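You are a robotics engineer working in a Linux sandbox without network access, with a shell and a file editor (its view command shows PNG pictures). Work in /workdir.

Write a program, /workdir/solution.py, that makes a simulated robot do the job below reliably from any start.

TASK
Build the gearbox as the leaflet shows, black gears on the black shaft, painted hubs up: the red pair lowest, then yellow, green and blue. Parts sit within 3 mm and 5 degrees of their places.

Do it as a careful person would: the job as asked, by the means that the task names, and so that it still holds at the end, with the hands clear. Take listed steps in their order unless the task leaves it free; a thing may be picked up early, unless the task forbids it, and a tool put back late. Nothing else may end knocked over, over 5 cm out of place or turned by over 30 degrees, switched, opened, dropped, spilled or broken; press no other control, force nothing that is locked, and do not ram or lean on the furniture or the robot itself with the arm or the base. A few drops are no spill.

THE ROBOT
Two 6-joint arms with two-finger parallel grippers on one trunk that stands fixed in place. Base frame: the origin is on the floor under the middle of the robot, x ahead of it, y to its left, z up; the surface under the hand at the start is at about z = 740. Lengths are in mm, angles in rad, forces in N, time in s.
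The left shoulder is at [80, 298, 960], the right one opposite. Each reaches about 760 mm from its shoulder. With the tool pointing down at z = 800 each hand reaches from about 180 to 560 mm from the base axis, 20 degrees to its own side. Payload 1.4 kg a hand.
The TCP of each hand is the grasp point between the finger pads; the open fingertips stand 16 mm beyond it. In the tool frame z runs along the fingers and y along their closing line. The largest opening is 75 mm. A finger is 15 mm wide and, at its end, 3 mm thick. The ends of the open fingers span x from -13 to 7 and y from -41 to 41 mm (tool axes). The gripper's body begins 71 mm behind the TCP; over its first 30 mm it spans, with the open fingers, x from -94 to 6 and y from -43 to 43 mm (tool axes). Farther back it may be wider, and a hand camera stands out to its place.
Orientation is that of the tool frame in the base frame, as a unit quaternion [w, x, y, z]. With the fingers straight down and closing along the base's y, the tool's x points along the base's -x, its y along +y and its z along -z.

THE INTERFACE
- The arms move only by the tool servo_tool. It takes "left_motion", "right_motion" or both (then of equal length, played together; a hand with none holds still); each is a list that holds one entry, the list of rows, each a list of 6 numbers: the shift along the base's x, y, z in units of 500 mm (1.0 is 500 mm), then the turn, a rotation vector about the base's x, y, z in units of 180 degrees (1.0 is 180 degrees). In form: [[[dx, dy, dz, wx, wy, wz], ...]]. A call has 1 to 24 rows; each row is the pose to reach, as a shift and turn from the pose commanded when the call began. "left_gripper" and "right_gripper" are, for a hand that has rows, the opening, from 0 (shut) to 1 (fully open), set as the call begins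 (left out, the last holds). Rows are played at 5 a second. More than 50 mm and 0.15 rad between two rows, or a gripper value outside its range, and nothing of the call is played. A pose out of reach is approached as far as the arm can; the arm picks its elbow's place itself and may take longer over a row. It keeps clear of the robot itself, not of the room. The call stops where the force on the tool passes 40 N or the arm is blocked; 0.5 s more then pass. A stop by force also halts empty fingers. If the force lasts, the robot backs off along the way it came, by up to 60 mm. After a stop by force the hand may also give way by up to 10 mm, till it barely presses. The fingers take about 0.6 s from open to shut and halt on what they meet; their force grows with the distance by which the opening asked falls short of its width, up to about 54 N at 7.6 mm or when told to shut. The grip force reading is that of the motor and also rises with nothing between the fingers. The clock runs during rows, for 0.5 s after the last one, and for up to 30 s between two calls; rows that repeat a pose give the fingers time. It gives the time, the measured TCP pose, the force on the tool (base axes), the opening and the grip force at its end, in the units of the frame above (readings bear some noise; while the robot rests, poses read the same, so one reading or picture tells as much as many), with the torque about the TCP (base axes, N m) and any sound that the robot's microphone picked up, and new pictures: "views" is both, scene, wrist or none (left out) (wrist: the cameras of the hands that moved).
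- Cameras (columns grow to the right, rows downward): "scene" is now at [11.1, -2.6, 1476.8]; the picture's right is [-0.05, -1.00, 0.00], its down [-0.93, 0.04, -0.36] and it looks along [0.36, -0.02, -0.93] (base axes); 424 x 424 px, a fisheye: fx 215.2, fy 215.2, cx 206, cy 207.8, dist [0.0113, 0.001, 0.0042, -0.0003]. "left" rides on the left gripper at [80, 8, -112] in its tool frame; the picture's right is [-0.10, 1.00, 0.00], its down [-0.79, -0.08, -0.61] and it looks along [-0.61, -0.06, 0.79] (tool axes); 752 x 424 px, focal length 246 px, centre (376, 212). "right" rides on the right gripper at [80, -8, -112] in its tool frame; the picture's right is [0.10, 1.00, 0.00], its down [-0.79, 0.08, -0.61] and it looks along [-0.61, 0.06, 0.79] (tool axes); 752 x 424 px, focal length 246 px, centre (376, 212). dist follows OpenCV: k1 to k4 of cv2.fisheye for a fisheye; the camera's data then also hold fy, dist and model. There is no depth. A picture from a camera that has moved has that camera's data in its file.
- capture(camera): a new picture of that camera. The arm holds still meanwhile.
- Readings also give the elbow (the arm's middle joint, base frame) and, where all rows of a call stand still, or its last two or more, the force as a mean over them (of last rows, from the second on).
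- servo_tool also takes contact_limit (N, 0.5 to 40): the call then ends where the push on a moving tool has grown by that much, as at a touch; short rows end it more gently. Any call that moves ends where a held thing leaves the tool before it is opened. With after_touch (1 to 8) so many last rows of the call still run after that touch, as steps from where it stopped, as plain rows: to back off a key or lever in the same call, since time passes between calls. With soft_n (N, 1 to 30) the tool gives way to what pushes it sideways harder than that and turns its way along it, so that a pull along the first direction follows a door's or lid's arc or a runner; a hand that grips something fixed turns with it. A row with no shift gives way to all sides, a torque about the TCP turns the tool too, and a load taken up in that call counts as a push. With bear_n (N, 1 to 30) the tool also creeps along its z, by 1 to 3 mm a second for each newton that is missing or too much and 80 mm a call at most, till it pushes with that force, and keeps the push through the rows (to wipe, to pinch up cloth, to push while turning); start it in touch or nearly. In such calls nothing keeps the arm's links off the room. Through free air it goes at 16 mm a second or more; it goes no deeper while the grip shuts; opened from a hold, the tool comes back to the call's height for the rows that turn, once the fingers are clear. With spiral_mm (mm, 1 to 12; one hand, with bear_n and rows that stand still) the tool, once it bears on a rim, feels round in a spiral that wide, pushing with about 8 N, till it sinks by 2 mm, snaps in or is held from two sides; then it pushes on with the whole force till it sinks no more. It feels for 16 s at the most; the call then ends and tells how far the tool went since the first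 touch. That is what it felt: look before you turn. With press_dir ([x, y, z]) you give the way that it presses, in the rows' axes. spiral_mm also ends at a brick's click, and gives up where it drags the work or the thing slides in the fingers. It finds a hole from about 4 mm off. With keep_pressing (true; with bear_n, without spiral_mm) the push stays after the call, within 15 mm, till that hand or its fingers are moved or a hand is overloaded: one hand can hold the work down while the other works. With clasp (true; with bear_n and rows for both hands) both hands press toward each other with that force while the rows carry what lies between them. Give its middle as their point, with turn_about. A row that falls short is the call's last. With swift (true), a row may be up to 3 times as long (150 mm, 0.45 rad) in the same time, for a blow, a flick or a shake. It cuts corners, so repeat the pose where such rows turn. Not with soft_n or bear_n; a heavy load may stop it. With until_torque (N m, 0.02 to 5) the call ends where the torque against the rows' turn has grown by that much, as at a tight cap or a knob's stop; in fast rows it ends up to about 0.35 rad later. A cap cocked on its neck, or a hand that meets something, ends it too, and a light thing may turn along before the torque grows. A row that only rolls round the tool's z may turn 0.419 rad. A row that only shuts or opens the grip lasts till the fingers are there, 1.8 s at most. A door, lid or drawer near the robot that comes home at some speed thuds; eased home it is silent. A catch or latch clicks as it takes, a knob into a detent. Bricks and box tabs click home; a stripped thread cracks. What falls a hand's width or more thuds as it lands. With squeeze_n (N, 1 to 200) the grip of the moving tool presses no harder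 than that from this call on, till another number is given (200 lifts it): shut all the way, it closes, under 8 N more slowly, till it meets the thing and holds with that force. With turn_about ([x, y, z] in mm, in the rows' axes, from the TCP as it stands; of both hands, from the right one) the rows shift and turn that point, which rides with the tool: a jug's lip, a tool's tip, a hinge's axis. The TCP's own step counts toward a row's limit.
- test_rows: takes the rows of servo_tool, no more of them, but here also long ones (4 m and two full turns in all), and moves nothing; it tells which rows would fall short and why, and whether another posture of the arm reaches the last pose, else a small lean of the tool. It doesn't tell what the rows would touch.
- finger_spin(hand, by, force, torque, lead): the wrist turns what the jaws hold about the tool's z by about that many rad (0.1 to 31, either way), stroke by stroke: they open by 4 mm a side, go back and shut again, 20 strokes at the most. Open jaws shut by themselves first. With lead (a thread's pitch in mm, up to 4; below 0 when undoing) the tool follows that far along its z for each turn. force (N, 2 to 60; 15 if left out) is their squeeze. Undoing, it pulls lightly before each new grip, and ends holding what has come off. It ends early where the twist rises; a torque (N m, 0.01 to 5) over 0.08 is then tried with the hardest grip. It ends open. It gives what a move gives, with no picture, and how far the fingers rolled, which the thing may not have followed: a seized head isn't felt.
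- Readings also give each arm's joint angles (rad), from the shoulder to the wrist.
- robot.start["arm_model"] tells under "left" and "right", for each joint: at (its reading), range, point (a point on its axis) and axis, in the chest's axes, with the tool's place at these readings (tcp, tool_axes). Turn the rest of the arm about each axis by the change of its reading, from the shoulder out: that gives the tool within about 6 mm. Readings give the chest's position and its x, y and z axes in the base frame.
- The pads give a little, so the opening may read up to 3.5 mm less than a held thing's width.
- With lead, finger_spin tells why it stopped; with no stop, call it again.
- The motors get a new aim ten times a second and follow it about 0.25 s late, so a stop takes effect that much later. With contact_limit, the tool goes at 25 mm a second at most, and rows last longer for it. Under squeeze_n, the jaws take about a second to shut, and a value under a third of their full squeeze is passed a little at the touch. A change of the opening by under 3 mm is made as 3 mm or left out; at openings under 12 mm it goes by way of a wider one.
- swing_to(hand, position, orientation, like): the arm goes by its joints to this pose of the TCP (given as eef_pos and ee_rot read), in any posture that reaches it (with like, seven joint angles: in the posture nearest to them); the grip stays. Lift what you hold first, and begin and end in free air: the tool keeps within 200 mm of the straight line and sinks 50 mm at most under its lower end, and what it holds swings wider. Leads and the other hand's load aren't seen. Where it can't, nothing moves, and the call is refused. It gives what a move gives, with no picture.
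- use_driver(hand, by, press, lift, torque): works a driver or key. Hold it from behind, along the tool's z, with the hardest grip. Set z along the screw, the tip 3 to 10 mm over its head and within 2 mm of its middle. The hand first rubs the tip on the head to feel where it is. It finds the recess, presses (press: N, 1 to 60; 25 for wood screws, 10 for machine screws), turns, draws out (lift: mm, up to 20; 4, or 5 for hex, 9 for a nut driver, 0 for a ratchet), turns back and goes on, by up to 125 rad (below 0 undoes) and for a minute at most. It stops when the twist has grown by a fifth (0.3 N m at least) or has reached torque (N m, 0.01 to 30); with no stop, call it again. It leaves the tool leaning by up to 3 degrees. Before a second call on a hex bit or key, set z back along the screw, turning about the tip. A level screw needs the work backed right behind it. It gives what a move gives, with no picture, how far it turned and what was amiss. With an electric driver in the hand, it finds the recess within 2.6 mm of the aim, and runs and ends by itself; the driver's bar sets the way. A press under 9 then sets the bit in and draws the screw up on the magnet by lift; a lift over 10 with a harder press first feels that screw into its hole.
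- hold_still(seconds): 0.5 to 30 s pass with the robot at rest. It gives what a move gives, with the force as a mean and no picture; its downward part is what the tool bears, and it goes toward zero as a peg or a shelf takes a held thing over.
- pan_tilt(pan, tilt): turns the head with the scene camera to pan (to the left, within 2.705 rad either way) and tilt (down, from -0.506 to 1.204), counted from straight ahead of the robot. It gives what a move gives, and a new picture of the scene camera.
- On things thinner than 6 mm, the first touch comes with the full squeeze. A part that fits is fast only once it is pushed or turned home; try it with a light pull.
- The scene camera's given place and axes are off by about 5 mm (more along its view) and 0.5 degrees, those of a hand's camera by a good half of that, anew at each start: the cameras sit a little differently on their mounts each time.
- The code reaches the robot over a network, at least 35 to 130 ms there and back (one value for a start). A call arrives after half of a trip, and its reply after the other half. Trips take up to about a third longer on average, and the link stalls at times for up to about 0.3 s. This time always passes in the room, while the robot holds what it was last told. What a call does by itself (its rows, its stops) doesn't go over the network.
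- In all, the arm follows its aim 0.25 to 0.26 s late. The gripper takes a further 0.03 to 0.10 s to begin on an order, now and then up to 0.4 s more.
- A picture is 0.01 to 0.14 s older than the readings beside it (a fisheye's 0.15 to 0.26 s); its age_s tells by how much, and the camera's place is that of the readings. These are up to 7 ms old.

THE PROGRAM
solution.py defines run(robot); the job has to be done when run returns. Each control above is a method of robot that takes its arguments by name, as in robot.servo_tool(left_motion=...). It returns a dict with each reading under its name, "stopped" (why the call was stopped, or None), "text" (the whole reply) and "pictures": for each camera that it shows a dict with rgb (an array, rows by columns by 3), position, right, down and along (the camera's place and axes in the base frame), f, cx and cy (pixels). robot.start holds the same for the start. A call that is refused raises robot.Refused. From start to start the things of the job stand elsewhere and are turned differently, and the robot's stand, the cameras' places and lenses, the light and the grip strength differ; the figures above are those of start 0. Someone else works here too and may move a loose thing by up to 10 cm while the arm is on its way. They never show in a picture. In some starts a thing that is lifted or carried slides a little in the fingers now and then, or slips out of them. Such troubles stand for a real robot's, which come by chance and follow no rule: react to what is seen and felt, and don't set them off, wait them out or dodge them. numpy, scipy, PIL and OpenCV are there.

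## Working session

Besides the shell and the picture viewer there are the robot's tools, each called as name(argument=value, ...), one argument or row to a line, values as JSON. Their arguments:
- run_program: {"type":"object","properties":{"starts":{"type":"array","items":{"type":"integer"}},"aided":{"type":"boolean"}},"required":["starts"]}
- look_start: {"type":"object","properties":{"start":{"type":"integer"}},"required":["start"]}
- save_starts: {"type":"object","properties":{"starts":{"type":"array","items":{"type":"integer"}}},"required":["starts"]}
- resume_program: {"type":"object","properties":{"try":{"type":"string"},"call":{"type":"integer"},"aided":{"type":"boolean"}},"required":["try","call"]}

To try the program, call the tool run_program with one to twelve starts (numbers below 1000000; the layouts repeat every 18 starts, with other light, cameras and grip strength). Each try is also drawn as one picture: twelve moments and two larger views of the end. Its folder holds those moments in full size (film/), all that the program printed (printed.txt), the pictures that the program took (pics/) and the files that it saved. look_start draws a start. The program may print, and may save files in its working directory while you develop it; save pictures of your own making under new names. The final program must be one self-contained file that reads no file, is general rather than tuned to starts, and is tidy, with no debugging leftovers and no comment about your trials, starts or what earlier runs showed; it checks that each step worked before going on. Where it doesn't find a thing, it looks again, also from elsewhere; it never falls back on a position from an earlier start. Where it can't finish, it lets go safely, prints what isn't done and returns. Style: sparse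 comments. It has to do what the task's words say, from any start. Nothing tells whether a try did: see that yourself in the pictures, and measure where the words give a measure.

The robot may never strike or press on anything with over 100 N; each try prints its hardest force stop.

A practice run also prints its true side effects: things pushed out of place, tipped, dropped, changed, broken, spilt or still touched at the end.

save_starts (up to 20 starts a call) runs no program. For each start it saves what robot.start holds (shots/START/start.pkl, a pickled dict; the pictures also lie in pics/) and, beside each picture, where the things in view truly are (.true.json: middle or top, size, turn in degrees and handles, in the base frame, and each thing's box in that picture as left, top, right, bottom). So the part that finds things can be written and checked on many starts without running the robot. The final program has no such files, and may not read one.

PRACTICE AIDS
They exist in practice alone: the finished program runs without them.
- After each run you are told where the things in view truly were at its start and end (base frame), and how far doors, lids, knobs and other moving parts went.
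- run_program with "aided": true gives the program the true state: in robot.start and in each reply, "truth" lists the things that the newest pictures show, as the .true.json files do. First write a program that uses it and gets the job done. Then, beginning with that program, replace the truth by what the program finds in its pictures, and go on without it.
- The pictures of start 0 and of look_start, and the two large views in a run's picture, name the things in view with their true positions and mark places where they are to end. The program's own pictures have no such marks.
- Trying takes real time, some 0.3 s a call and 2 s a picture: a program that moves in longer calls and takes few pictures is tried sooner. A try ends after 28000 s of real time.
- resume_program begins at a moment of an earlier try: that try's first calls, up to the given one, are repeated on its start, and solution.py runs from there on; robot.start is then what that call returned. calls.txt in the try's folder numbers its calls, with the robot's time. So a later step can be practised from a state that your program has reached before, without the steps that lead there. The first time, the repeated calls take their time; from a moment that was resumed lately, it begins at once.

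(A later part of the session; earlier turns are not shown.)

```bash
cd /workdir && ls . dev tmp runs | head -100 && wc -l dev/*.py && cat dev/kin.py dev/vision.py
```

```text
.:
dev
old
olddev
pics
runs
shots
solution.py
start0
tmp

dev:
__pycache__
arm.py
dbg.py
harness.py
job.py
kin.py
parts.py
plan.py
vision.py

runs:
002_start1
003_start0
004_start0
004_start10
005_start0
006_start0
007_start0
008_start0
009_start0
010_start0
011_start0
011_start10
012_start0

tmp:
V10.pkl
a.png
al.py
al2.py
b.png
c.png
e1.py
f1.py
g1.py
g2.py
g3.py
id1.py
id2.py
id3.py
k.py
m1.py
m2.py
o1.py
o2.py
o3.py
o4.py
o5.py
ov.py
t1.py
t2.py
t3.py
t4.py
tab.py
v.py
  189 dev/arm.py
   10 dev/dbg.py
   62 dev/harness.py
  240 dev/job.py
   92 dev/kin.py
  145 dev/parts.py
   86 dev/plan.py
  311 dev/vision.py
 1135 total
import numpy as np
from scipy.spatial.transform import Rotation as Rot

SIDE = {'left': 1.0, 'right': -1.0}
Q_HOME = np.array([0, 0, np.pi / 2, np.pi / 2, np.pi / 2, 0])
Q_LOW = np.array([-2.583, -1.536, 0.035, -1.536, 0.035, -2.059])
Q_HIGH = np.array([3.019, 2.059, 3.054, 1.536, 3.107, 2.059])
DOWN = np.diag([-1.0, 1.0, -1.0])
AHEAD, LEFT, UP = np.eye(3)


def rotvec(w):
    w = np.asarray(w, float)
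    return Rot.from_rotvec(w.reshape(-1, 3)).as_matrix().reshape(*w.shape, 3)


def about(axis, angle):
    return rotvec(np.multiply.outer(angle, axis))


def logrot(m):
    return Rot.from_matrix(m).as_rotvec()


def unit(v):
    return np.asarray(v, float) / (np.linalg.norm(v, axis=-1, keepdims=True) + 1e-12)


def tool_rot(yaw, pitch):
    return about(UP, yaw) @ about(-LEFT, pitch) @ DOWN


def pose(p, r=np.eye(3)):
    """A 4 x 4 pose, or a stack of them."""
    m = np.zeros((*np.broadcast_shapes(np.shape(p)[:-1], np.shape(r)[:-2]), 4, 4))
    m[..., :3, :3], m[..., :3, 3], m[..., 3, 3] = r, p, 1
    return m


def inverse(m):
    return np.linalg.inv(m)


def carry(m, x):
    """Points x (n by 3) moved by a pose or by each of a stack of poses."""
    return x @ np.swapaxes(m[..., :3, :3], -1, -2) + m[..., None, :3, 3]


def shifted(m, by):
    return pose(by) @ m


def pose_gap(a, b):
    return np.r_[a[:3, 3] - b[:3, 3], logrot(a[:3, :3] @ b[:3, :3].T)]


def nudged(m, x):
    return pose(m[:3, 3] + x[:3], rotvec(x[3:]) @ m[:3, :3])


def chain(side, q):
    """The tool's pose in the base frame at joint angles q (one set or a stack)."""
    q = np.asarray(q) - Q_HOME
    y = 300 * side
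    points = [[60, y, 920], [80, y, 960], [80, y, 1224], [325, y, 1284], [364.5, y, 1210], [325, y, 1174.7]]
    m = pose([281, y, 1043.7], DOWN)
    for j, axis in reversed(list(enumerate([-side * UP, LEFT, LEFT, LEFT, side * AHEAD, side * UP]))):
        r = about(axis, q[..., j])
        m = pose(points[j] - r @ np.array(points[j]), r) @ m
    return m


def joints_for(side, m):
    """Elbow-up joint angles for tool poses; out of reach, those of the stretched arm."""
    mirror = np.array([1, side, 1])
    p, r = m[..., :3, 3] * mirror, m[..., :3, :3] * mirror * mirror[:, None]
    w = p - 44 * r[..., 0] - 166.3 * r[..., 2] - [60, 300, 960]
    turn = np.arctan2(w[..., 1], w[..., 0])
    r = about(UP, -turn) @ r
    q5 = np.arcsin(np.clip(r[..., 1, 2], -1, 1))
    lean = np.arctan2(-r[..., 0, 2], -r[..., 2, 2])
    roll = about(AHEAD, -q5) @ about(LEFT, -lean) @ r @ DOWN
    u, v = np.hypot(w[..., 0], w[..., 1]) - 20 + 74 * np.sin(lean), w[..., 2] + 74 * np.cos(lean)
    d, fore = np.hypot(u, v), np.hypot(245, 60)
    q2 = np.arctan2(u, v) - np.arccos(np.clip((264 ** 2 + d * d - fore ** 2) / (2 * 264 * d), -1, 1))
    q3 = np.arccos(np.clip((d * d - 264 ** 2 - fore ** 2) / (2 * 264 * fore), -1, 1)) + np.arctan2(60, 245)
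    return np.stack([-turn, q2, q3, lean - q2 - q3 + np.pi, q5 + np.pi / 2, np.arctan2(roll[..., 1, 0], roll[..., 0, 0])], -1)


def joint_room(q):
    """How far (rad) joint angles lie inside their ranges; the elbow counts as stretched at 0.42."""
    return np.minimum(np.minimum(q - Q_LOW, Q_HIGH - q).min(-1) - 0.03, (q[..., 2] - 0.42) / 3)
import cv2
import numpy as np
from kin import *

# The board frame: origin on the board midway between the bearing seats, x away from the robot, z up.
TABLE = -14.0
BOARD = (-180.0, 150.0, 420.0)
BASE = (-66.0, 93.0, 102.0, 9.2)
SEAT_Y, SEAT_FLOOR, SEAT_TOP = 21.0, 23.5, 30.0
PILLAR_Y, PILLAR_TOP = 74.0, 89.8
BOSS_X, BOSS_TOP = 49.8, 34.2
RIM_TOP = 33.4
RIM = [(-51.5, 0), (-51.5, 40), (-48, 54), (-36, 72), (-20, 82), (0, 86), (20, 82), (37, 70), (55, 47), (72, 24), (81, 8)]
HOLDER_X, HOLDER_Y, HOLDER_TOP, PEG_Y = 105.0, 150.0, 21.0, 225.0

LIGHT = np.array([1, 1, 1]) / 3
BLUE = np.array([-0.6, 0, 0.6])
RED = np.array([0.7, -0.7, 0])
YELLOW = np.array([0.35, 0.35, -0.7])
GREEN = np.array([-0.5, 1, -0.5])
ANY = np.zeros(3)


def across(axis):
    """Two unit vectors at right angles to the axis and to each other."""
    a = unit(np.cross([0, 1, 0] if abs(axis[1]) < 0.8 else [1, 0, 0], axis))
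    return a, np.cross(axis, a)


def edges(x, tangent, outward, tint):
    """Edge samples: place, tangent, outward direction, and the colour that is stronger on the inner side."""
    return np.stack(np.broadcast_arrays(x, tangent, outward, tint), 1).astype(float)


def segment(a, b, outward, tint, n):
    a, b = np.array(a, float), np.array(b, float)
    return edges(a + (b - a) * np.linspace(0, 1, n)[:, None], unit(b - a), outward, tint)


def circle(centre, radius, tint, n=32, axis=UP):
    a, b = across(axis)
    t = np.arange(n)[:, None] * 2 * np.pi / n
    out = a * np.cos(t) + b * np.sin(t)
    return edges(centre + radius * out, np.cross(axis, out), out, tint)


def flanks(foot, axis, radius, low, high, eye, tint, n):
    """The two outlines of a cylinder as seen from the eye."""
    to = eye - foot
    to = to - axis * (to @ axis)
    c = min(radius / np.linalg.norm(to), 0.9)
    outs = [unit(to) * c + s * np.cross(axis, unit(to)) * np.sqrt(1 - c * c) for s in (1, -1)]
    return np.concatenate([segment(foot + radius * o + low * axis, foot + radius * o + high * axis, o, tint, n) for o in outs])


def hidden(x, eye, solids):
    """Which points lie behind one of the cylinders (foot, axis, radius, height)."""
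    out = np.zeros(len(x), bool)
    ray = eye - x
    length = np.linalg.norm(ray, axis=1)
    ray = ray / length[:, None]
    for foot, axis, radius, height in solids:
        d = x - foot
        dz, rz = d @ axis, ray @ axis + 1e-9
        a, b, c = 1 - rz * rz + 1e-9, np.sum(d * ray, 1) - dz * rz, np.sum(d * d, 1) - dz * dz - radius ** 2
        root = np.sqrt(np.maximum(b * b - a * c, 0))
        t0, t1 = -dz / rz, (height - dz) / rz
        near = np.maximum(np.maximum((-b - root) / a, np.minimum(t0, t1)), 1.0)
        out |= np.minimum(np.minimum((-b + root) / a, np.maximum(t0, t1)), length) > near + 0.3
    return out


def finger_edges(width):
    lines = [([-7.0, -0.24, 13], [-37.6, 1.1, -22], [-1, -1, 0], 14), ([6.1, 2.6, 14], [6.5, 5.4, -3], [0, 1, 0], 8),
             ([6.5, 5.5, -8], [7.3, 16.7, -38], [0, 1, 0], 12)]
    one = np.concatenate([segment(a, b, out, -LIGHT, n) for a, b, out, n in lines])
    one[:, 0, 1] += width / 2
    other = one.copy()
    other[:, :3, 1] *= -1
    return np.concatenate([one, other])


# Slices of a finger along the tool's z: z, back edge, front edge, thickness.
FINGER = np.array([[15.5, -4, 6.3, 2.6], [-6, -23.5, 6.6, 5.5], [-38, -53, 7.3, 17], [-47, -68, 7.3, 22], [-55, -94, 7.3, 23],
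                   [-71, -94, 7.3, 23]])


def hand_hulls(width):
    hulls = []
    for s in (1, -1):
        for a, b in zip(FINGER, FINGER[1:]):
            hulls.append([[x, s * (width / 2 + y), z] for z, back, front, thick in (a, b) for x in (back, front) for y in (0, thick)])
    hulls.append([[x, y, z] for x in (-94, 10) for y in (-48, 48) for z in (-57, -100)])
    return np.array(hulls, float)


def camera_pose(pic):
    return pose(pic['position'], Rot.from_matrix(np.array([pic['right'], pic['down'], pic['along']]).T).as_matrix())


class View:
    """A picture and the pose of its camera in the board frame."""

    def __init__(self, pic, camera):
        self.img = pic['rgb'].astype(np.float32)
        self.f, self.mid, self.dist = pic['f'], np.array([pic['cx'], pic['cy']]) - 0.5, pic.get('dist')
        self.blind = np.zeros(self.img.shape[:2], np.uint8)
        self.place(camera)

    def place(self, camera):
        self.eye, self.axes = camera[:3, 3], camera[:3, :3]

    def project(self, x):
        p = (x - self.eye) @ self.axes
        if self.dist is None:
            return np.clip(p[..., :2] / np.maximum(p[..., 2:], 5) * self.f + self.mid, -9e3, 9e3)
        r = np.linalg.norm(p[..., :2], axis=-1, keepdims=True) + 1e-9
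        t = np.arctan2(r, p[..., 2:])
        return p[..., :2] / r * t * np.polyval([*self.dist[::-1], 1], t * t) * self.f + self.mid

    def rays(self, uv):
        d = (uv - self.mid) / self.f
        return np.concatenate([d, np.ones_like(d[..., :1])], -1) @ self.axes.T

    def sample(self, img, uv):
        flat = np.asarray(uv, np.float32).reshape(-1, 2)
        n = len(flat)
        flat = np.concatenate([flat, np.zeros((1024 - n % 1024, 2), np.float32)]).reshape(-1, 1024, 2)
        got = cv2.remap(img, flat, None, cv2.INTER_LINEAR)
        return got.reshape(-1, *img.shape[2:])[:n].reshape(*np.shape(uv)[:-1], *img.shape[2:])

    def inside(self, x):
        uv = self.project(x)
        return np.all((uv > 3) & (uv < np.array(self.blind.shape[::-1]) - 4), -1)

    def shows(self, x):
        return self.inside(x) & (self.sample(self.blind, self.project(x)) == 0)

    def cover(self, hulls, grow):
        mask = np.zeros_like(self.blind)
        for hull in hulls:
            cv2.fillConvexPoly(mask, cv2.convexHull(np.rint(self.project(hull)).astype(np.int32)), 1)
        self.blind |= cv2.dilate(mask, cv2.getStructuringElement(cv2.MORPH_ELLIPSE, (2 * grow + 1,) * 2))

    def normals(self, e):
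        uv = self.project(e[:, 0])
        t = self.project(e[:, 0] + 0.1 * e[:, 1]) - uv
        t /= np.linalg.norm(t, axis=1, keepdims=True) + 1e-12
        n = t[:, ::-1] * [1, -1]
        return uv, t, n * np.sign(np.sum(n * (self.project(e[:, 0] + 0.1 * e[:, 2]) - uv), 1, keepdims=True))

    @staticmethod
    def contrast(step, tint):
        """How well colour steps (inner less outer side) agree with the edges' tints."""
        return np.where(tint.any(-1), np.sum(step * tint, -1), np.linalg.norm(step, axis=-1) / 1.7)

    def match(self, e, reach):
        """For each sample the nearest fitting edge in the picture: found, pixel, normal."""
        uv, t, n = self.normals(e)
        s = np.arange(-reach - 1, reach + 1.01, 0.5)
        line = uv[:, None] + s[:, None] * n[:, None]
        profile = sum(self.sample(self.img, line + k * t[:, None]) for k in (-1, 0, 1)) / 3
        g = self.contrast(profile[:, :-2] - profile[:, 2:], e[:, None, 3])
        s, mid = s[2:-2], g[:, 1:-1]
        peak = (mid >= g[:, :-2]) & (mid >= g[:, 2:]) & (mid > 3.5)
        k = np.argmax(peak * np.sqrt(np.abs(mid)) * np.exp(-0.5 * (s / reach) ** 2), 1)
        i = np.arange(len(e))
        a, b, c = g[i, k], g[i, k + 1], g[i, k + 2]
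        found = peak[i, k]
        return found, uv + (found * (s[k] + 0.25 * (a - c) / np.minimum(a - 2 * b + c, -1e-6)))[:, None] * n, n


def fit_edges(state, x, prior, reaches):
    """Fits parameters x with prior information matrix `prior` about zero.

    state(x) sets the model up and gives (view, edge samples, usable) triples.
    Returns x, the pictures' information matrix and the share of samples that lie on an edge.
    """
    x = np.array(x, float)
    info, share = np.zeros((len(x), len(x))), 0.0
    for reach in reaches:
        found, total = [], 0
        for view, e, usable in state(x):
            usable = usable()
            ok, uv, n = view.match(e, reach)
            found.append((ok & usable, uv, n))
            total += usable.sum()

        def misfit(y):
            return np.concatenate([np.sum((view.project(e[:, 0]) - uv) * n, 1)[ok] for (view, e, _), (ok, uv, n) in zip(state(y), found)])

        r = misfit(x)
        if len(r) < 6:
            return x, np.zeros_like(info), 0.0
        jac = np.array([misfit(x + 1e-4 * d) - r for d in np.eye(len(x))]).T / 1e-4
        step = np.zeros(len(x))
        for scale in np.maximum(0.35, reach * np.array([0.6, 0.4, 0.3, 0.2, 0.2])):
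            w = 1 / (1 + ((r + jac @ step) / scale) ** 2) ** 2 / (2 * scale) ** 2
            info = jac.T @ (jac * w[:, None])
            step = -np.linalg.solve(info + prior, jac.T @ (w * r) + prior @ x)
        x += step
        share = np.sum(np.abs(r + jac @ step) < 0.7) / total
    state(x)
    return x, info, share


def rectangle_edges(x0, x1, y, low, high, eye, tint, trim, step):
    out = []
    for a, b, o in (([x0, -y], [x0, y], [-1, 0]), ([x1, -y], [x1, y], [1, 0]), ([x0, y], [x1, y], [0, 1]), ([x0, -y], [x1, -y], [0, -1])):
        d = unit(np.subtract(b, a)) * trim
        facing = (eye[:2] - a) @ o / (eye[2] - high) * (high - low)
        levels = [(low, tint), (high, LIGHT)] if facing > 3 else [(low if facing > 0 else high, tint)]
        for z, t in levels:
            out.append(segment([*(a + d), z], [*(b - d), z], [*o, 0], t, int(np.linalg.norm(np.subtract(b, a)) / step)))
    return np.concatenate(out)


def board_edges(eye):
    out = [rectangle_edges(*BOARD, TABLE, 0, eye, RED, 4, 7), rectangle_edges(*BASE[:3], 0, BASE[3], eye, BLUE, 9, 4),
           circle([BOSS_X, 0, BOSS_TOP], 12, LIGHT, 20), circle([BOSS_X, 0, BOSS_TOP], 3.9, -LIGHT, 10),
           segment([-53.55, -36, RIM_TOP], [-53.55, 36, RIM_TOP], [-1, 0, 0], LIGHT, 16),
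           segment([-49.2, -36, RIM_TOP], [-49.2, 36, RIM_TOP], [1, 0, 0], LIGHT, 16)]
    for s in (1, -1):
        seat = circle([0, s * SEAT_Y, SEAT_TOP + 0.2], 23.4, LIGHT, 40)
        out += [seat[s * seat[:, 0, 1] > 2], circle([0, s * PILLAR_Y, PILLAR_TOP], 10.95, LIGHT, 24),
                circle([0, s * PILLAR_Y, PILLAR_TOP], 3.9, -LIGHT, 12), circle([0, s * SEAT_Y, SEAT_TOP - 0.2], 17.8, -LIGHT, 30),
                circle([0, s * SEAT_Y, SEAT_FLOOR], 7.3, -LIGHT, 14),
                flanks(np.array([0, s * PILLAR_Y, 0]), UP, 11, 38, PILLAR_TOP - 3, eye, ANY, 12),
                circle([HOLDER_X, s * HOLDER_Y, HOLDER_TOP], 14.1, ANY, 12),
                flanks(np.array([HOLDER_X, s * HOLDER_Y, 0]), UP, 14, 3, HOLDER_TOP - 3, eye, -LIGHT, 5)]
        for x, y in ((-52, 50), (58.1, 47.8)):
            boss = circle([x, s * y, 32.8], 7.45, LIGHT, 14)
            out.append(boss[boss[:, 2] @ unit([x, s * y * 0.6, 0]) > 0.1])
    return np.concatenate(out)


def fixture_solids():
    """The housing, the holders and the pegs as upright cylinders."""
    rows = [(BOSS_X, 0, 11.6, BOSS_TOP - 0.4), (95, -310, 12, 20)]
    for s in (1, -1):
        rows += [(0, s * PILLAR_Y, 10.6, PILLAR_TOP - 0.4), (HOLDER_X, s * HOLDER_Y, 13.6, HOLDER_TOP - 0.4),
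                 (HOLDER_X, s * PEG_Y, 9, 10), (-127, s * PEG_Y, 9, 7), (-52, s * 50, 7, 32.4), (58, s * 48, 7, 32.4)]
    return [(np.array([x, y, 0.0]), UP, r, h) for x, y, r, h in rows]


def housing_hull():
    return np.array([[x * 1.03, s * y * 1.03, z] for x, y in RIM for s in (1, -1) for z in (BASE[3], RIM_TOP)])


def behind_housing(view, x):
    """Which points of the base plate and the board the housing's wall hides."""
    hull = cv2.convexHull(np.rint(view.project(housing_hull())).astype(np.int32))
    mask = cv2.fillConvexPoly(np.zeros_like(view.blind), hull, 255)
    return (view.sample(mask, view.project(x)) > 0) & (x[:, 2] < BASE[3] + 1)


def swing_onto_board(view, e, span):
    """Turns the camera to the orientation within span at which most edge samples meet an edge."""
    uv, _, n = view.normals(e)
    soft = cv2.GaussianBlur(view.img, (0, 0), 2.0)
    gx, gy = (cv2.Sobel(soft, cv2.CV_32F, *d) / 8 for d in ((1, 0), (0, 1)))
    step = np.arange(-span, span + 1e-6, 0.012)
    rays, best = view.rays(uv) @ view.axes, (-1, None)
    for roll in step[::2]:
        turns = rotvec([[a, b, roll] for a in step for b in step])
        p = rays @ turns
        at = p[..., :2] / p[..., 2:] * view.f + view.mid
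        drop = -(view.sample(gx, at) * n[:, :1] + view.sample(gy, at) * n[:, 1:])
        score = np.sum(np.tanh(view.contrast(drop, e[:, 3]) / 4) * (view.sample(view.blind, at) == 0), 1)
        best = max(best, (score.max(), turns[score.argmax()]), key=lambda b: b[0])
    view.axes = view.axes @ best[1]


def locate_camera(view, cov, solids):
    """Corrects the camera's pose by the board's edges. Returns the correction, its information and the share matched."""
    eye, axes = view.eye, view.axes
    e = board_edges(eye)
    doubt = view.f * np.sqrt(np.trace(cov[3:, 3:]) + np.trace(cov[:3, :3]) / 200 ** 2)

    def usable():
        return view.shows(e[:, 0]) & ~hidden(e[:, 0], view.eye, solids) & ~behind_housing(view, e[:, 0])

    def state(x):
        view.eye, view.axes = eye + x[:3], rotvec(x[3:]) @ axes
        return [(view, e, usable)]

    if doubt > 12:
        swing_onto_board(view, e[usable() & e[:, 3].any(1)], min(doubt / view.f, 0.132))
    reaches = [r for r in (10, 8, 6, 5, 4) if r < 2 * doubt] + [3, 2, 1.5]
    return fit_edges(state, np.r_[0, 0, 0, logrot(view.axes @ axes.T)], np.linalg.inv(cov), reaches)


def find_board(pic):
    """The board's pose in the base frame from a picture of the head camera, and the match's quality."""
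    view = View(pic, camera_pose(pic))
    cell, z = 3.0, 754.0
    xs, ys = np.arange(100, 1000, cell), np.arange(-850, 850, cell)
    top = view.sample(view.img, view.project(np.stack(np.broadcast_arrays(xs[:, None], ys, z), -1)))
    red, green, blue = np.moveaxis(top / (top.sum(-1, keepdims=True) + 30), -1, 0)
    warm, cold = np.tanh((red - green) * 25), np.clip((blue - red) * 15, 0, 1)
    gx, gy = np.meshgrid(np.arange(-70, 71) * cell, np.arange(-160, 161) * cell, indexing='ij')
    best = (-1, None, 0)
    for turn in np.radians(np.arange(-20, 21, 2.0)):
        x, y = gx * np.cos(turn) + gy * np.sin(turn), gy * np.cos(turn) - gx * np.sin(turn)
        depth = np.minimum(np.minimum(x - BOARD[0], BOARD[1] - x), BOARD[2] - abs(y))
        inner = np.minimum(np.minimum(x - BASE[0], BASE[1] - x), BASE[2] - abs(y))
        border, plate = np.sign(depth) * (abs(depth) < 24), 1.0 * (inner > 0) * (np.hypot(x, y) > 90)
        score = sum(cv2.matchTemplate(np.float32(m), np.float32(k / abs(k).sum()), cv2.TM_CCORR) for m, k in ((warm, border), (cold, plate)))
        i, j = np.unravel_index(score.argmax(), score.shape)
        best = max(best, (score[i, j], np.array([xs[i + 70], ys[j + 160], z]), turn), key=lambda b: b[0])
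    return pose(best[1], about(UP, best[2])), best[0]
```

```bash
cd /workdir && cat dev/arm.py dev/parts.py
```

```text
import numpy as np
from kin import *
from vision import *

# Unknowns of an arm: joint offsets, sag of joints 2 to 4, pose of the arm's foot, pose of the hand on the wrist.
ERROR_SPREAD = np.r_[np.radians([0.8, 0.8, 0.8, 2.5, 2, 2]), np.radians([0.12, 0.15, 0.5]), 12, 12, 8, np.radians([0.6, 0.6, 1.5]),
                     2, 2, 2, np.radians([1, 1, 1])]
PLAY = np.diag(np.r_[0.5, 0.5, 0.5, np.radians([0.12] * 3)] ** 2)
BACKLASH = np.radians([0.06, 0.06, 0, 0.02, 0.1, 0.04])
DEAD_BAND = np.radians([0.05, 0.2, 0.12, 0.45, 0.5, 0.48]) + BACKLASH
FULL_OPENING = 75.0


class Failed(Exception):
    """A step did not work; the caller looks again and retries."""


def read_pose(reply, name):
    return pose(reply[name + '_eef_pos'], Rot.from_quat(np.roll(reply[name + '_ee_rot'], -1)).as_matrix())


def sag(q, give):
    """How far gravity bends the joints that carry the arm."""
    fore = q[..., 1] + q[..., 2] - np.pi / 2
    lean = fore + q[..., 3] - np.pi / 2
    wrist = 178 * np.cos(lean) - (999 + 459 * np.sin(q[..., 4])) * np.sin(lean)
    elbow = wrist + 18 * (245 * np.cos(fore) + 60 * np.sin(fore))
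    shoulder = elbow + 28.5 * 264 * np.sin(q[..., 1])
    load = np.stack([shoulder, elbow, wrist], -1) / 1000 - [6, 4, 0.3]
    return (load * give) @ np.eye(6)[1:4]


class Arm:
    """An arm that is moved in the board frame and learns its own errors from its camera."""

    def __init__(self, robot, name, reply):
        self.robot, self.name, self.side = robot, name, SIDE[name]
        self.board = np.eye(4)
        self.err, self.cov = np.zeros(len(ERROR_SPREAD)), np.diag(ERROR_SPREAD ** 2)
        self.nudge, self.q = np.zeros(6), np.delete(reply[name + '_joint angles'], 2)
        self.read(reply)
        self.aim, self.drift, self.sure = self.q.copy(), np.zeros(6), 0.0
        self.mount = inverse(read_pose(reply, name)) @ camera_pose(reply['pictures'][name])

    def read(self, reply):
        """Takes the joint angles from all readings together, as each is rounded."""
        self.reply = reply
        q = np.delete(reply[self.name + '_joint angles'], 2)
        here = chain(self.side, q)
        jac = np.array([pose_gap(m, here) for m in chain(self.side, q + 1e-5 * np.eye(6))]).T / 1e-5
        weight = 1 / np.r_[[0.1] * 3, [0.0008] * 3, [0.001] * 6]
        gap = np.r_[pose_gap(read_pose(reply, self.name), here), np.zeros(6)]
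        q += np.linalg.lstsq(np.r_[jac, np.eye(6)] * weight[:, None], gap * weight, rcond=None)[0]
        self.q = np.clip(self.q, q - BACKLASH, q + BACKLASH)
        self.width = reply[self.name + '_gripper_width']

    def frames(self, err):
        pivot = np.array([450, 150 * self.side, 800])
        foot = pose(pivot + err[9:12], rotvec(err[12:15])) @ pose(-pivot)
        return inverse(self.board) @ foot, pose(err[15:18], rotvec(err[18:21]))

    def model(self, q, err):
        foot, wrist = self.frames(err)
        return foot @ chain(self.side, q + err[:6] + sag(q, err[6:9])) @ wrist

    def hand(self, q=None):
        """The hand's true pose at joint readings q."""
        m = self.model(self.q if q is None else q, self.err)
        return pose(m[..., :3, 3] + self.nudge[:3], rotvec(self.nudge[3:]) @ m[..., :3, :3])

    def joints(self, m):
        """The joint readings at which the hand truly has these poses."""
        foot, wrist = self.frames(self.err)
        m = pose(m[..., :3, 3] - self.nudge[:3], rotvec(-self.nudge[3:]) @ m[..., :3, :3])
        q = joints_for(self.side, inverse(foot) @ m @ inverse(wrist)) - self.err[:6]
        return q - sag(q - sag(q, self.err[6:9]), self.err[6:9])

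    def room(self, m):
        """How far inside its ranges the arm is: as the motors read it, and as its links stand with the hand's true pitch."""
        foot, wrist = self.frames(self.err)
        stretch = 190 * (self.err[3] + 1.5 * self.err[2]) * AHEAD
        links = joints_for(self.side, shifted(inverse(foot) @ m @ inverse(wrist), stretch))
        return np.minimum(joint_room(self.joints(m)), joint_room(links))

    def within_reach(self, m):
        """The pose, drawn toward the shoulder as far as the arm needs."""
        inward = unit((carry(inverse(self.board), np.array([[60, 300 * self.side, 0]]))[0] - m[:3, 3]) * [1, 1, 0])
        tries = shifted(m, np.arange(0, 200, 2.0)[:, None] * inward)
        return tries[np.argmax(np.minimum(self.room(tries), 0.04))]

    def send(self, aims, opening=None, **options):
        start = chain(self.side, self.aim)
        rows = [(pose_gap(m, start) / np.repeat([500, np.pi], 3)).tolist() for m in chain(self.side, np.array(aims))]
        if opening is not None:
            options[self.name + '_gripper'] = float(np.clip(opening / FULL_OPENING, 0, 1))
        self.read(self.robot.servo_tool(**{self.name + '_motion': [rows]}, **options))
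        stopped = self.reply['stopped'] or ('out of reach' in self.reply['text'] and 'out of reach')
        self.aim = np.array(aims[-1])
        if stopped or 'bear_n' in options:
            self.aim, self.sure = self.q.copy(), 0.0
        return stopped

    def follow(self, path, step=30.0, rest=2, opening=None, views='none', free=True, **options):
        """Moves along a path of joint readings in even rows, leading each joint by its friction."""
        path = np.array([self.q, *path])
        poses = chain(self.side, path)
        gaps = np.array([pose_gap(a, b) for a, b in zip(poses[1:], poses)])
        length = np.r_[0, np.cumsum(np.maximum(np.linalg.norm(gaps[:, :3], axis=1), 280 * np.linalg.norm(gaps[:, 3:], axis=1)) + 1e-6)]
        count = int(length[-1] / step) + 1
        shares = np.arange(1, count + 1) / count if count < 4 else np.r_[0.4, 1.1 + np.arange(count - 1), count - 0.3, count] / count
        rows = np.array([np.interp(np.minimum(shares, 1) * length[-1], length, column) for column in path.T]).T
        lead, lag, aims = np.clip(self.aim - self.q - self.drift, -DEAD_BAND, DEAD_BAND), self.q.copy(), []
        for q in rows:
            moves = np.abs(q - lag) > 0.25 * DEAD_BAND
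            lead, lag = np.where(moves, np.sign(q - lag) * DEAD_BAND, lead), np.where(moves, q, lag)
            aims.append(lag + lead + self.drift)
        aims += aims[-1:] * rest
        for chunk in np.array_split(np.array(aims), (len(aims) + 21) // 22, axis=0):
            last = np.array_equal(chunk[-1], aims[-1])
            stopped = self.send(chunk, opening, views=views if last else 'none', **options)
            opening = None
            if stopped:
                return stopped
        if free:
            self.drift += (1 - self.sure) * (lag - self.q)
            self.sure = min(self.sure + 0.35, 0.7)
        return None

    def line(self, goal, **options):
        """Moves the hand straight to a pose."""
        here = self.hand()
        gap = pose_gap(goal, here)
        count = int(np.linalg.norm(gap[:3]) / 8 + np.linalg.norm(gap[3:]) / 0.05) + 1
        way = [nudged(here, gap * (k + 1) / count) for k in range(count)]
        return self.follow([self.joints(m if self.room(m) > -0.02 else self.within_reach(m)) for m in way], **options)

    def settle(self, goal, point, tolerance, tries=5):
        """Corrects until a point of the hand is at its goal; the wrist's coarse joints stay still once they are near."""
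        point = np.array([point], float)
        for _ in range(tries):
            here = self.hand()
            miss = (carry(goal, point) - carry(here, point))[0]
            turn = np.linalg.norm(pose_gap(goal, here)[3:])
            if np.linalg.norm(miss * [1, 1, 0.6]) < tolerance and turn < 0.02:
                break
            q = self.joints(goal)
            if turn < 0.02:
                jac = (carry(self.hand(self.q + 1e-4 * np.eye(6)[:3]), point)[:, 0] - carry(here, point)).T / 1e-4
                q = self.q + np.r_[np.linalg.solve(jac.T @ jac + 30 * np.eye(3), jac.T @ miss), 0, 0, 0]
            log('   settle', miss, np.degrees(turn), np.degrees(q - self.q))  # DBG
            if self.follow([q]):
                raise Failed('the hand was stopped')
        return np.linalg.norm((carry(goal, point) - carry(self.hand(), point))[0] * [1, 1, 0.6])

    def grip(self, opening, rows=4, **options):
        return self.send([self.aim] * rows, opening, **options)

    def fit_mount(self, shots):
        """Finds the camera's true place on the hand from the outlines of the open fingers."""
        views = [(View(pic, self.mount), finger_edges(width)) for pic, width in shots]

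        def state(x):
            for view, _ in views:
                view.place(nudged(self.mount, x))
            return [(view, e, lambda e=e: np.ones(len(e), bool)) for view, e in views]

        x, _, share = fit_edges(state, np.zeros(6), np.diag(1 / np.r_[3, 2, 3.5, [0.004] * 3] ** 2), (14, 10, 6, 4, 2, 1.5))
        self.mount = nudged(self.mount, x)
        return share

    def make_view(self, pic, solids):
        """Places a picture in the board frame, and learns from it how the arm errs."""
        guess = self.model(self.q, self.err) @ self.mount
        view = View(pic, self.mount)
        view.cover(hand_hulls(self.width), 2)
        view.place(guess)
        jac = np.array([pose_gap(self.model(self.q, self.err + 0.01 * d) @ self.mount, guess) / 0.01 / d.sum()
                        for d in np.diag(ERROR_SPREAD)]).T
        cov = jac @ self.cov @ jac.T + PLAY
        view.surprise, info, view.share = locate_camera(view, cov, solids)
        if view.share > 0.45:
            gain = self.cov @ jac.T @ np.linalg.inv(cov)
            self.err = self.err + gain @ view.surprise
            self.cov = self.cov - gain @ (cov - np.linalg.inv(np.linalg.inv(cov) + info)) @ gain.T
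        else:
            view.place(guess)
        view.hand = pose(view.eye, view.axes) @ inverse(self.mount)
        self.nudge = pose_gap(view.hand, self.model(self.q, self.err))
        return view
import numpy as np
from kin import *
from vision import *

BORE, HUB = 7.6, 10.55


class Round:
    """A kind of turned part: its sections (from, to, radius) along z, and where the fingers may take it."""
    spins = pose(np.zeros(3), about(UP, np.radians(np.arange(0, 360, 10))))

    def __init__(self, name, sections, stuff, grips, rings=(), paint=None):
        self.name, self.sections, self.stuff, self.grips, self.rings, self.paint = name, sections, stuff, grips, rings, paint
        self.height, self.radius = sections[-1][1], max(r for _, _, r in sections)
        self.middle = UP * self.height / 2

    def solids(self):
        return [(UP * low, UP, r, high - low) for low, high, r in self.sections]

    def edges(self, eye):
        out = [circle(UP * z, r, tint, 36) for z, r, tint in self.rings if (eye[2] - z) * (z - self.middle[2]) > 0]
        tint = OUTLINE[self.stuff]
        for low, high, r in self.sections:
            if self.paint is None:
                out += [circle(UP * z, r, ANY, int(8 + 1.5 * r)) for z in (low, high)]
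                if high - low > 8:
                    out.append(flanks(np.zeros(3), UP, r, low + 2, high - 2, eye, tint, int((high - low) / 2)))
        return np.concatenate(out)

    def grasps(self):
        """Tool poses in the part's frame, and the widths there."""
        turns = tool_rot(0, np.radians(np.arange(-180, 180, 5)))
        tools = np.concatenate([pose(UP * z - turns @ PAD, turns) for z in self.grips])
        return tools, np.full(len(tools), 2 * self.radius)


class Plate:
    """The end plate, with its bar along y and its arm along x."""
    name, stuff, paint, height, radius = 'end plate', 'steel', 'brass', 14.0, 87.0
    middle, spins = UP * 5, np.eye(4)[None]
    holes = [(0, PILLAR_Y), (0, -PILLAR_Y), (BOSS_X, 0)]

    def solids(self):
        discs = [(0, y, 13, 10) for y in np.r_[-74:-30:11, 41:75:11]] + [(x, 0, 12, 10) for x in (26, 38, 50)]
        discs += [(0, y, 20, 10) for y in (-21, -7, 7, 21)] + [(0, y, 14, 14) for y in (-21, 21)]
        return [(np.array([x, y, 0.0]), UP, r, h) for x, y, r, h in discs]

    def edges(self, eye):
        out = [circle([x, y, 10], 4.25, -LIGHT, 14) for x, y in self.holes] + [segment([-20, -19, 10], [-20, 19, 10], -AHEAD, ANY, 12)]
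        for s in (1, -1):
            end = circle([0, s * PILLAR_Y, 10], 13, ANY, 28)
            out += [circle([0, s * SEAT_Y, 13.4], 14, YELLOW, 32), circle([0, s * SEAT_Y, 13.4], BORE, -YELLOW, 20),
                    end[s * end[:, 2, 1] > 0], segment([23, s * 12, 10], [49, s * 12, 10], s * LEFT, ANY, 9)]
            out += [segment([x, s * 40, 10], [x, s * 73, 10], np.sign(x) * AHEAD, ANY, 11) for x in (13, -13)]
        return np.concatenate(out)

    def grasps(self):
        places = [((0, y), yaw, width) for y, width in ((-56, 26), (-45, 26), (-21, 40), (21, 40), (45, 26), (56, 26)) for yaw in (90, -90)]
        places += [((x, 0), yaw, 24) for x in (30, 40) for yaw in (0, 180)]
        pitches = np.radians(np.arange(-30, 60, 5))
        turns = [tool_rot(np.radians(yaw), pitches) for _, yaw, _ in places]
        tools = np.concatenate([pose([*at, 7.7] - r @ PAD, r) for (at, _, _), r in zip(places, turns)])
        return tools, np.repeat([width for _, _, width in places], len(pitches)).astype(float)


# The point of the finger pads that a part's axis passes through, in the tool frame.
PAD = np.array([1.5, 0, 11.5])
PAINTS = {'red': RED, 'yellow': YELLOW, 'green': GREEN, 'blue': BLUE}
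OUTLINE = {'black': -LIGHT, 'steel': ANY, 'brass': YELLOW}


def gear(stuff, paint, diameter):
    rings = [(13, HUB, PAINTS[paint]), (13, BORE, -PAINTS[paint])]
    name = f"{'black' if stuff == 'black' else 'silver'} gear with the {paint} hub"
    return Round(name, [(0, 10, diameter / 2), (10, 13, HUB)], stuff, (5.5, 7.7), rings, paint)


def shaft(name, stuff, length):
    return Round(name, [(0, 3.5, 4), (3.5, length - 3.5, 7.5), (length - 3.5, length, 4)], stuff, (length - 22, length - 12))


BEARING = Round('ball bearing', [(0, 11, 17.5)], 'steel', (7.7, 9, 10.3),
                [(z, r, s * RED) for z in (0, 11) for r, s in ((14.6, 1), (10.4, -1))])
MAIN_SHAFT, OUTPUT_SHAFT = shaft('black shaft', 'black', 100), shaft('silver shaft', 'steel', 94)
BLACK_GEARS = [gear('black', paint, d) for paint, d in zip(PAINTS, (25, 31, 35, 40))]
SILVER_GEARS = [gear('steel', paint, d) for paint, d in zip(PAINTS, (58, 52, 47, 43))]
WASHER = Round('thrust washer', [(0, 2, 13)], 'brass', (2.5,), [(2, 13, YELLOW), (2, BORE, -YELLOW)])
DRUM = Round('shift drum', [(0, 18, 4), (18, 74, 14), (74, 88, 4), (88, 91, 2)], 'steel', (50, 62))
DOWEL = Round('dowel pin', [(0, 2, 2), (2, 20, 4), (20, 22, 2)], 'steel', (16.5, 18))
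PLATE = Plate()


class Part:
    def __init__(self, kind, at):
        self.kind, self.at = kind, at
        self.fitted = False

    @property
    def centre(self):
        return self.at[:3, 3] + self.at[:3, :3] @ self.kind.middle

    def solids(self, shrink=0.3):
        return [(self.at[:3, 3] + self.at[:3, :3] @ foot + shrink * self.at[:3, 2], self.at[:3, 2], r - shrink, h - 2 * shrink)
                for foot, _, r, h in self.kind.solids()]

    def outline(self):
        """Points all over the part, in its own frame."""
        return np.concatenate([circle(foot + z * UP, r, ANY, int(6 + r))[:, 0] for foot, _, r, h in self.kind.solids()
                               for z in np.linspace(0, h, int(h / 8) + 2)])

    def posts(self):
        """The part as upright posts (x, y, radius, top)."""
        if abs(self.at[2, 2]) > 0.995:
            return np.array([[*foot[:2], r, max(foot[2], foot[2] + h * axis[2])] for foot, axis, r, h in self.solids(0)])
        x = carry(self.at, self.outline())
        return np.c_[x[:, :2], np.full(len(x), 1.5), x[:, 2]]


def moved_edges(e, m):
    out = e.copy()
    out[:, :3] = e[:, :3] @ m[:3, :3].T
    out[:, 0] += m[:3, 3]
    return out


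def fit_part(part, views, spread, solids=(), reaches=(5, 3, 2, 1.5), held=False):
    """Refines a part's pose by its edges. spread is the prior covariance; returns the share of edges found."""
    start, middle = part.at, pose(part.kind.middle)
    models = [part.kind.edges(carry(inverse(start), view.eye[None])[0]) for view in views]

    def usable(view, e):
        seen = view.inside(e[:, 0]) if held else view.shows(e[:, 0])
        return seen & ~hidden(e[:, 0], view.eye, [*part.solids(), *solids])

    def state(x):
        part.at = nudged(start @ middle, x) @ inverse(middle)
        placed = [moved_edges(e, part.at) for e in models]
        return [(view, e, lambda view=view, e=e: usable(view, e)) for view, e in zip(views, placed)]

    return fit_edges(state, np.zeros(6), np.linalg.inv(spread), reaches)[2]


def doubt(mm, degrees):
    """A pose covariance from spreads along and about the board's axes."""
    return np.diag(np.r_[np.broadcast_to(mm, 3), np.radians(np.broadcast_to(degrees, 3))] ** 2)
```

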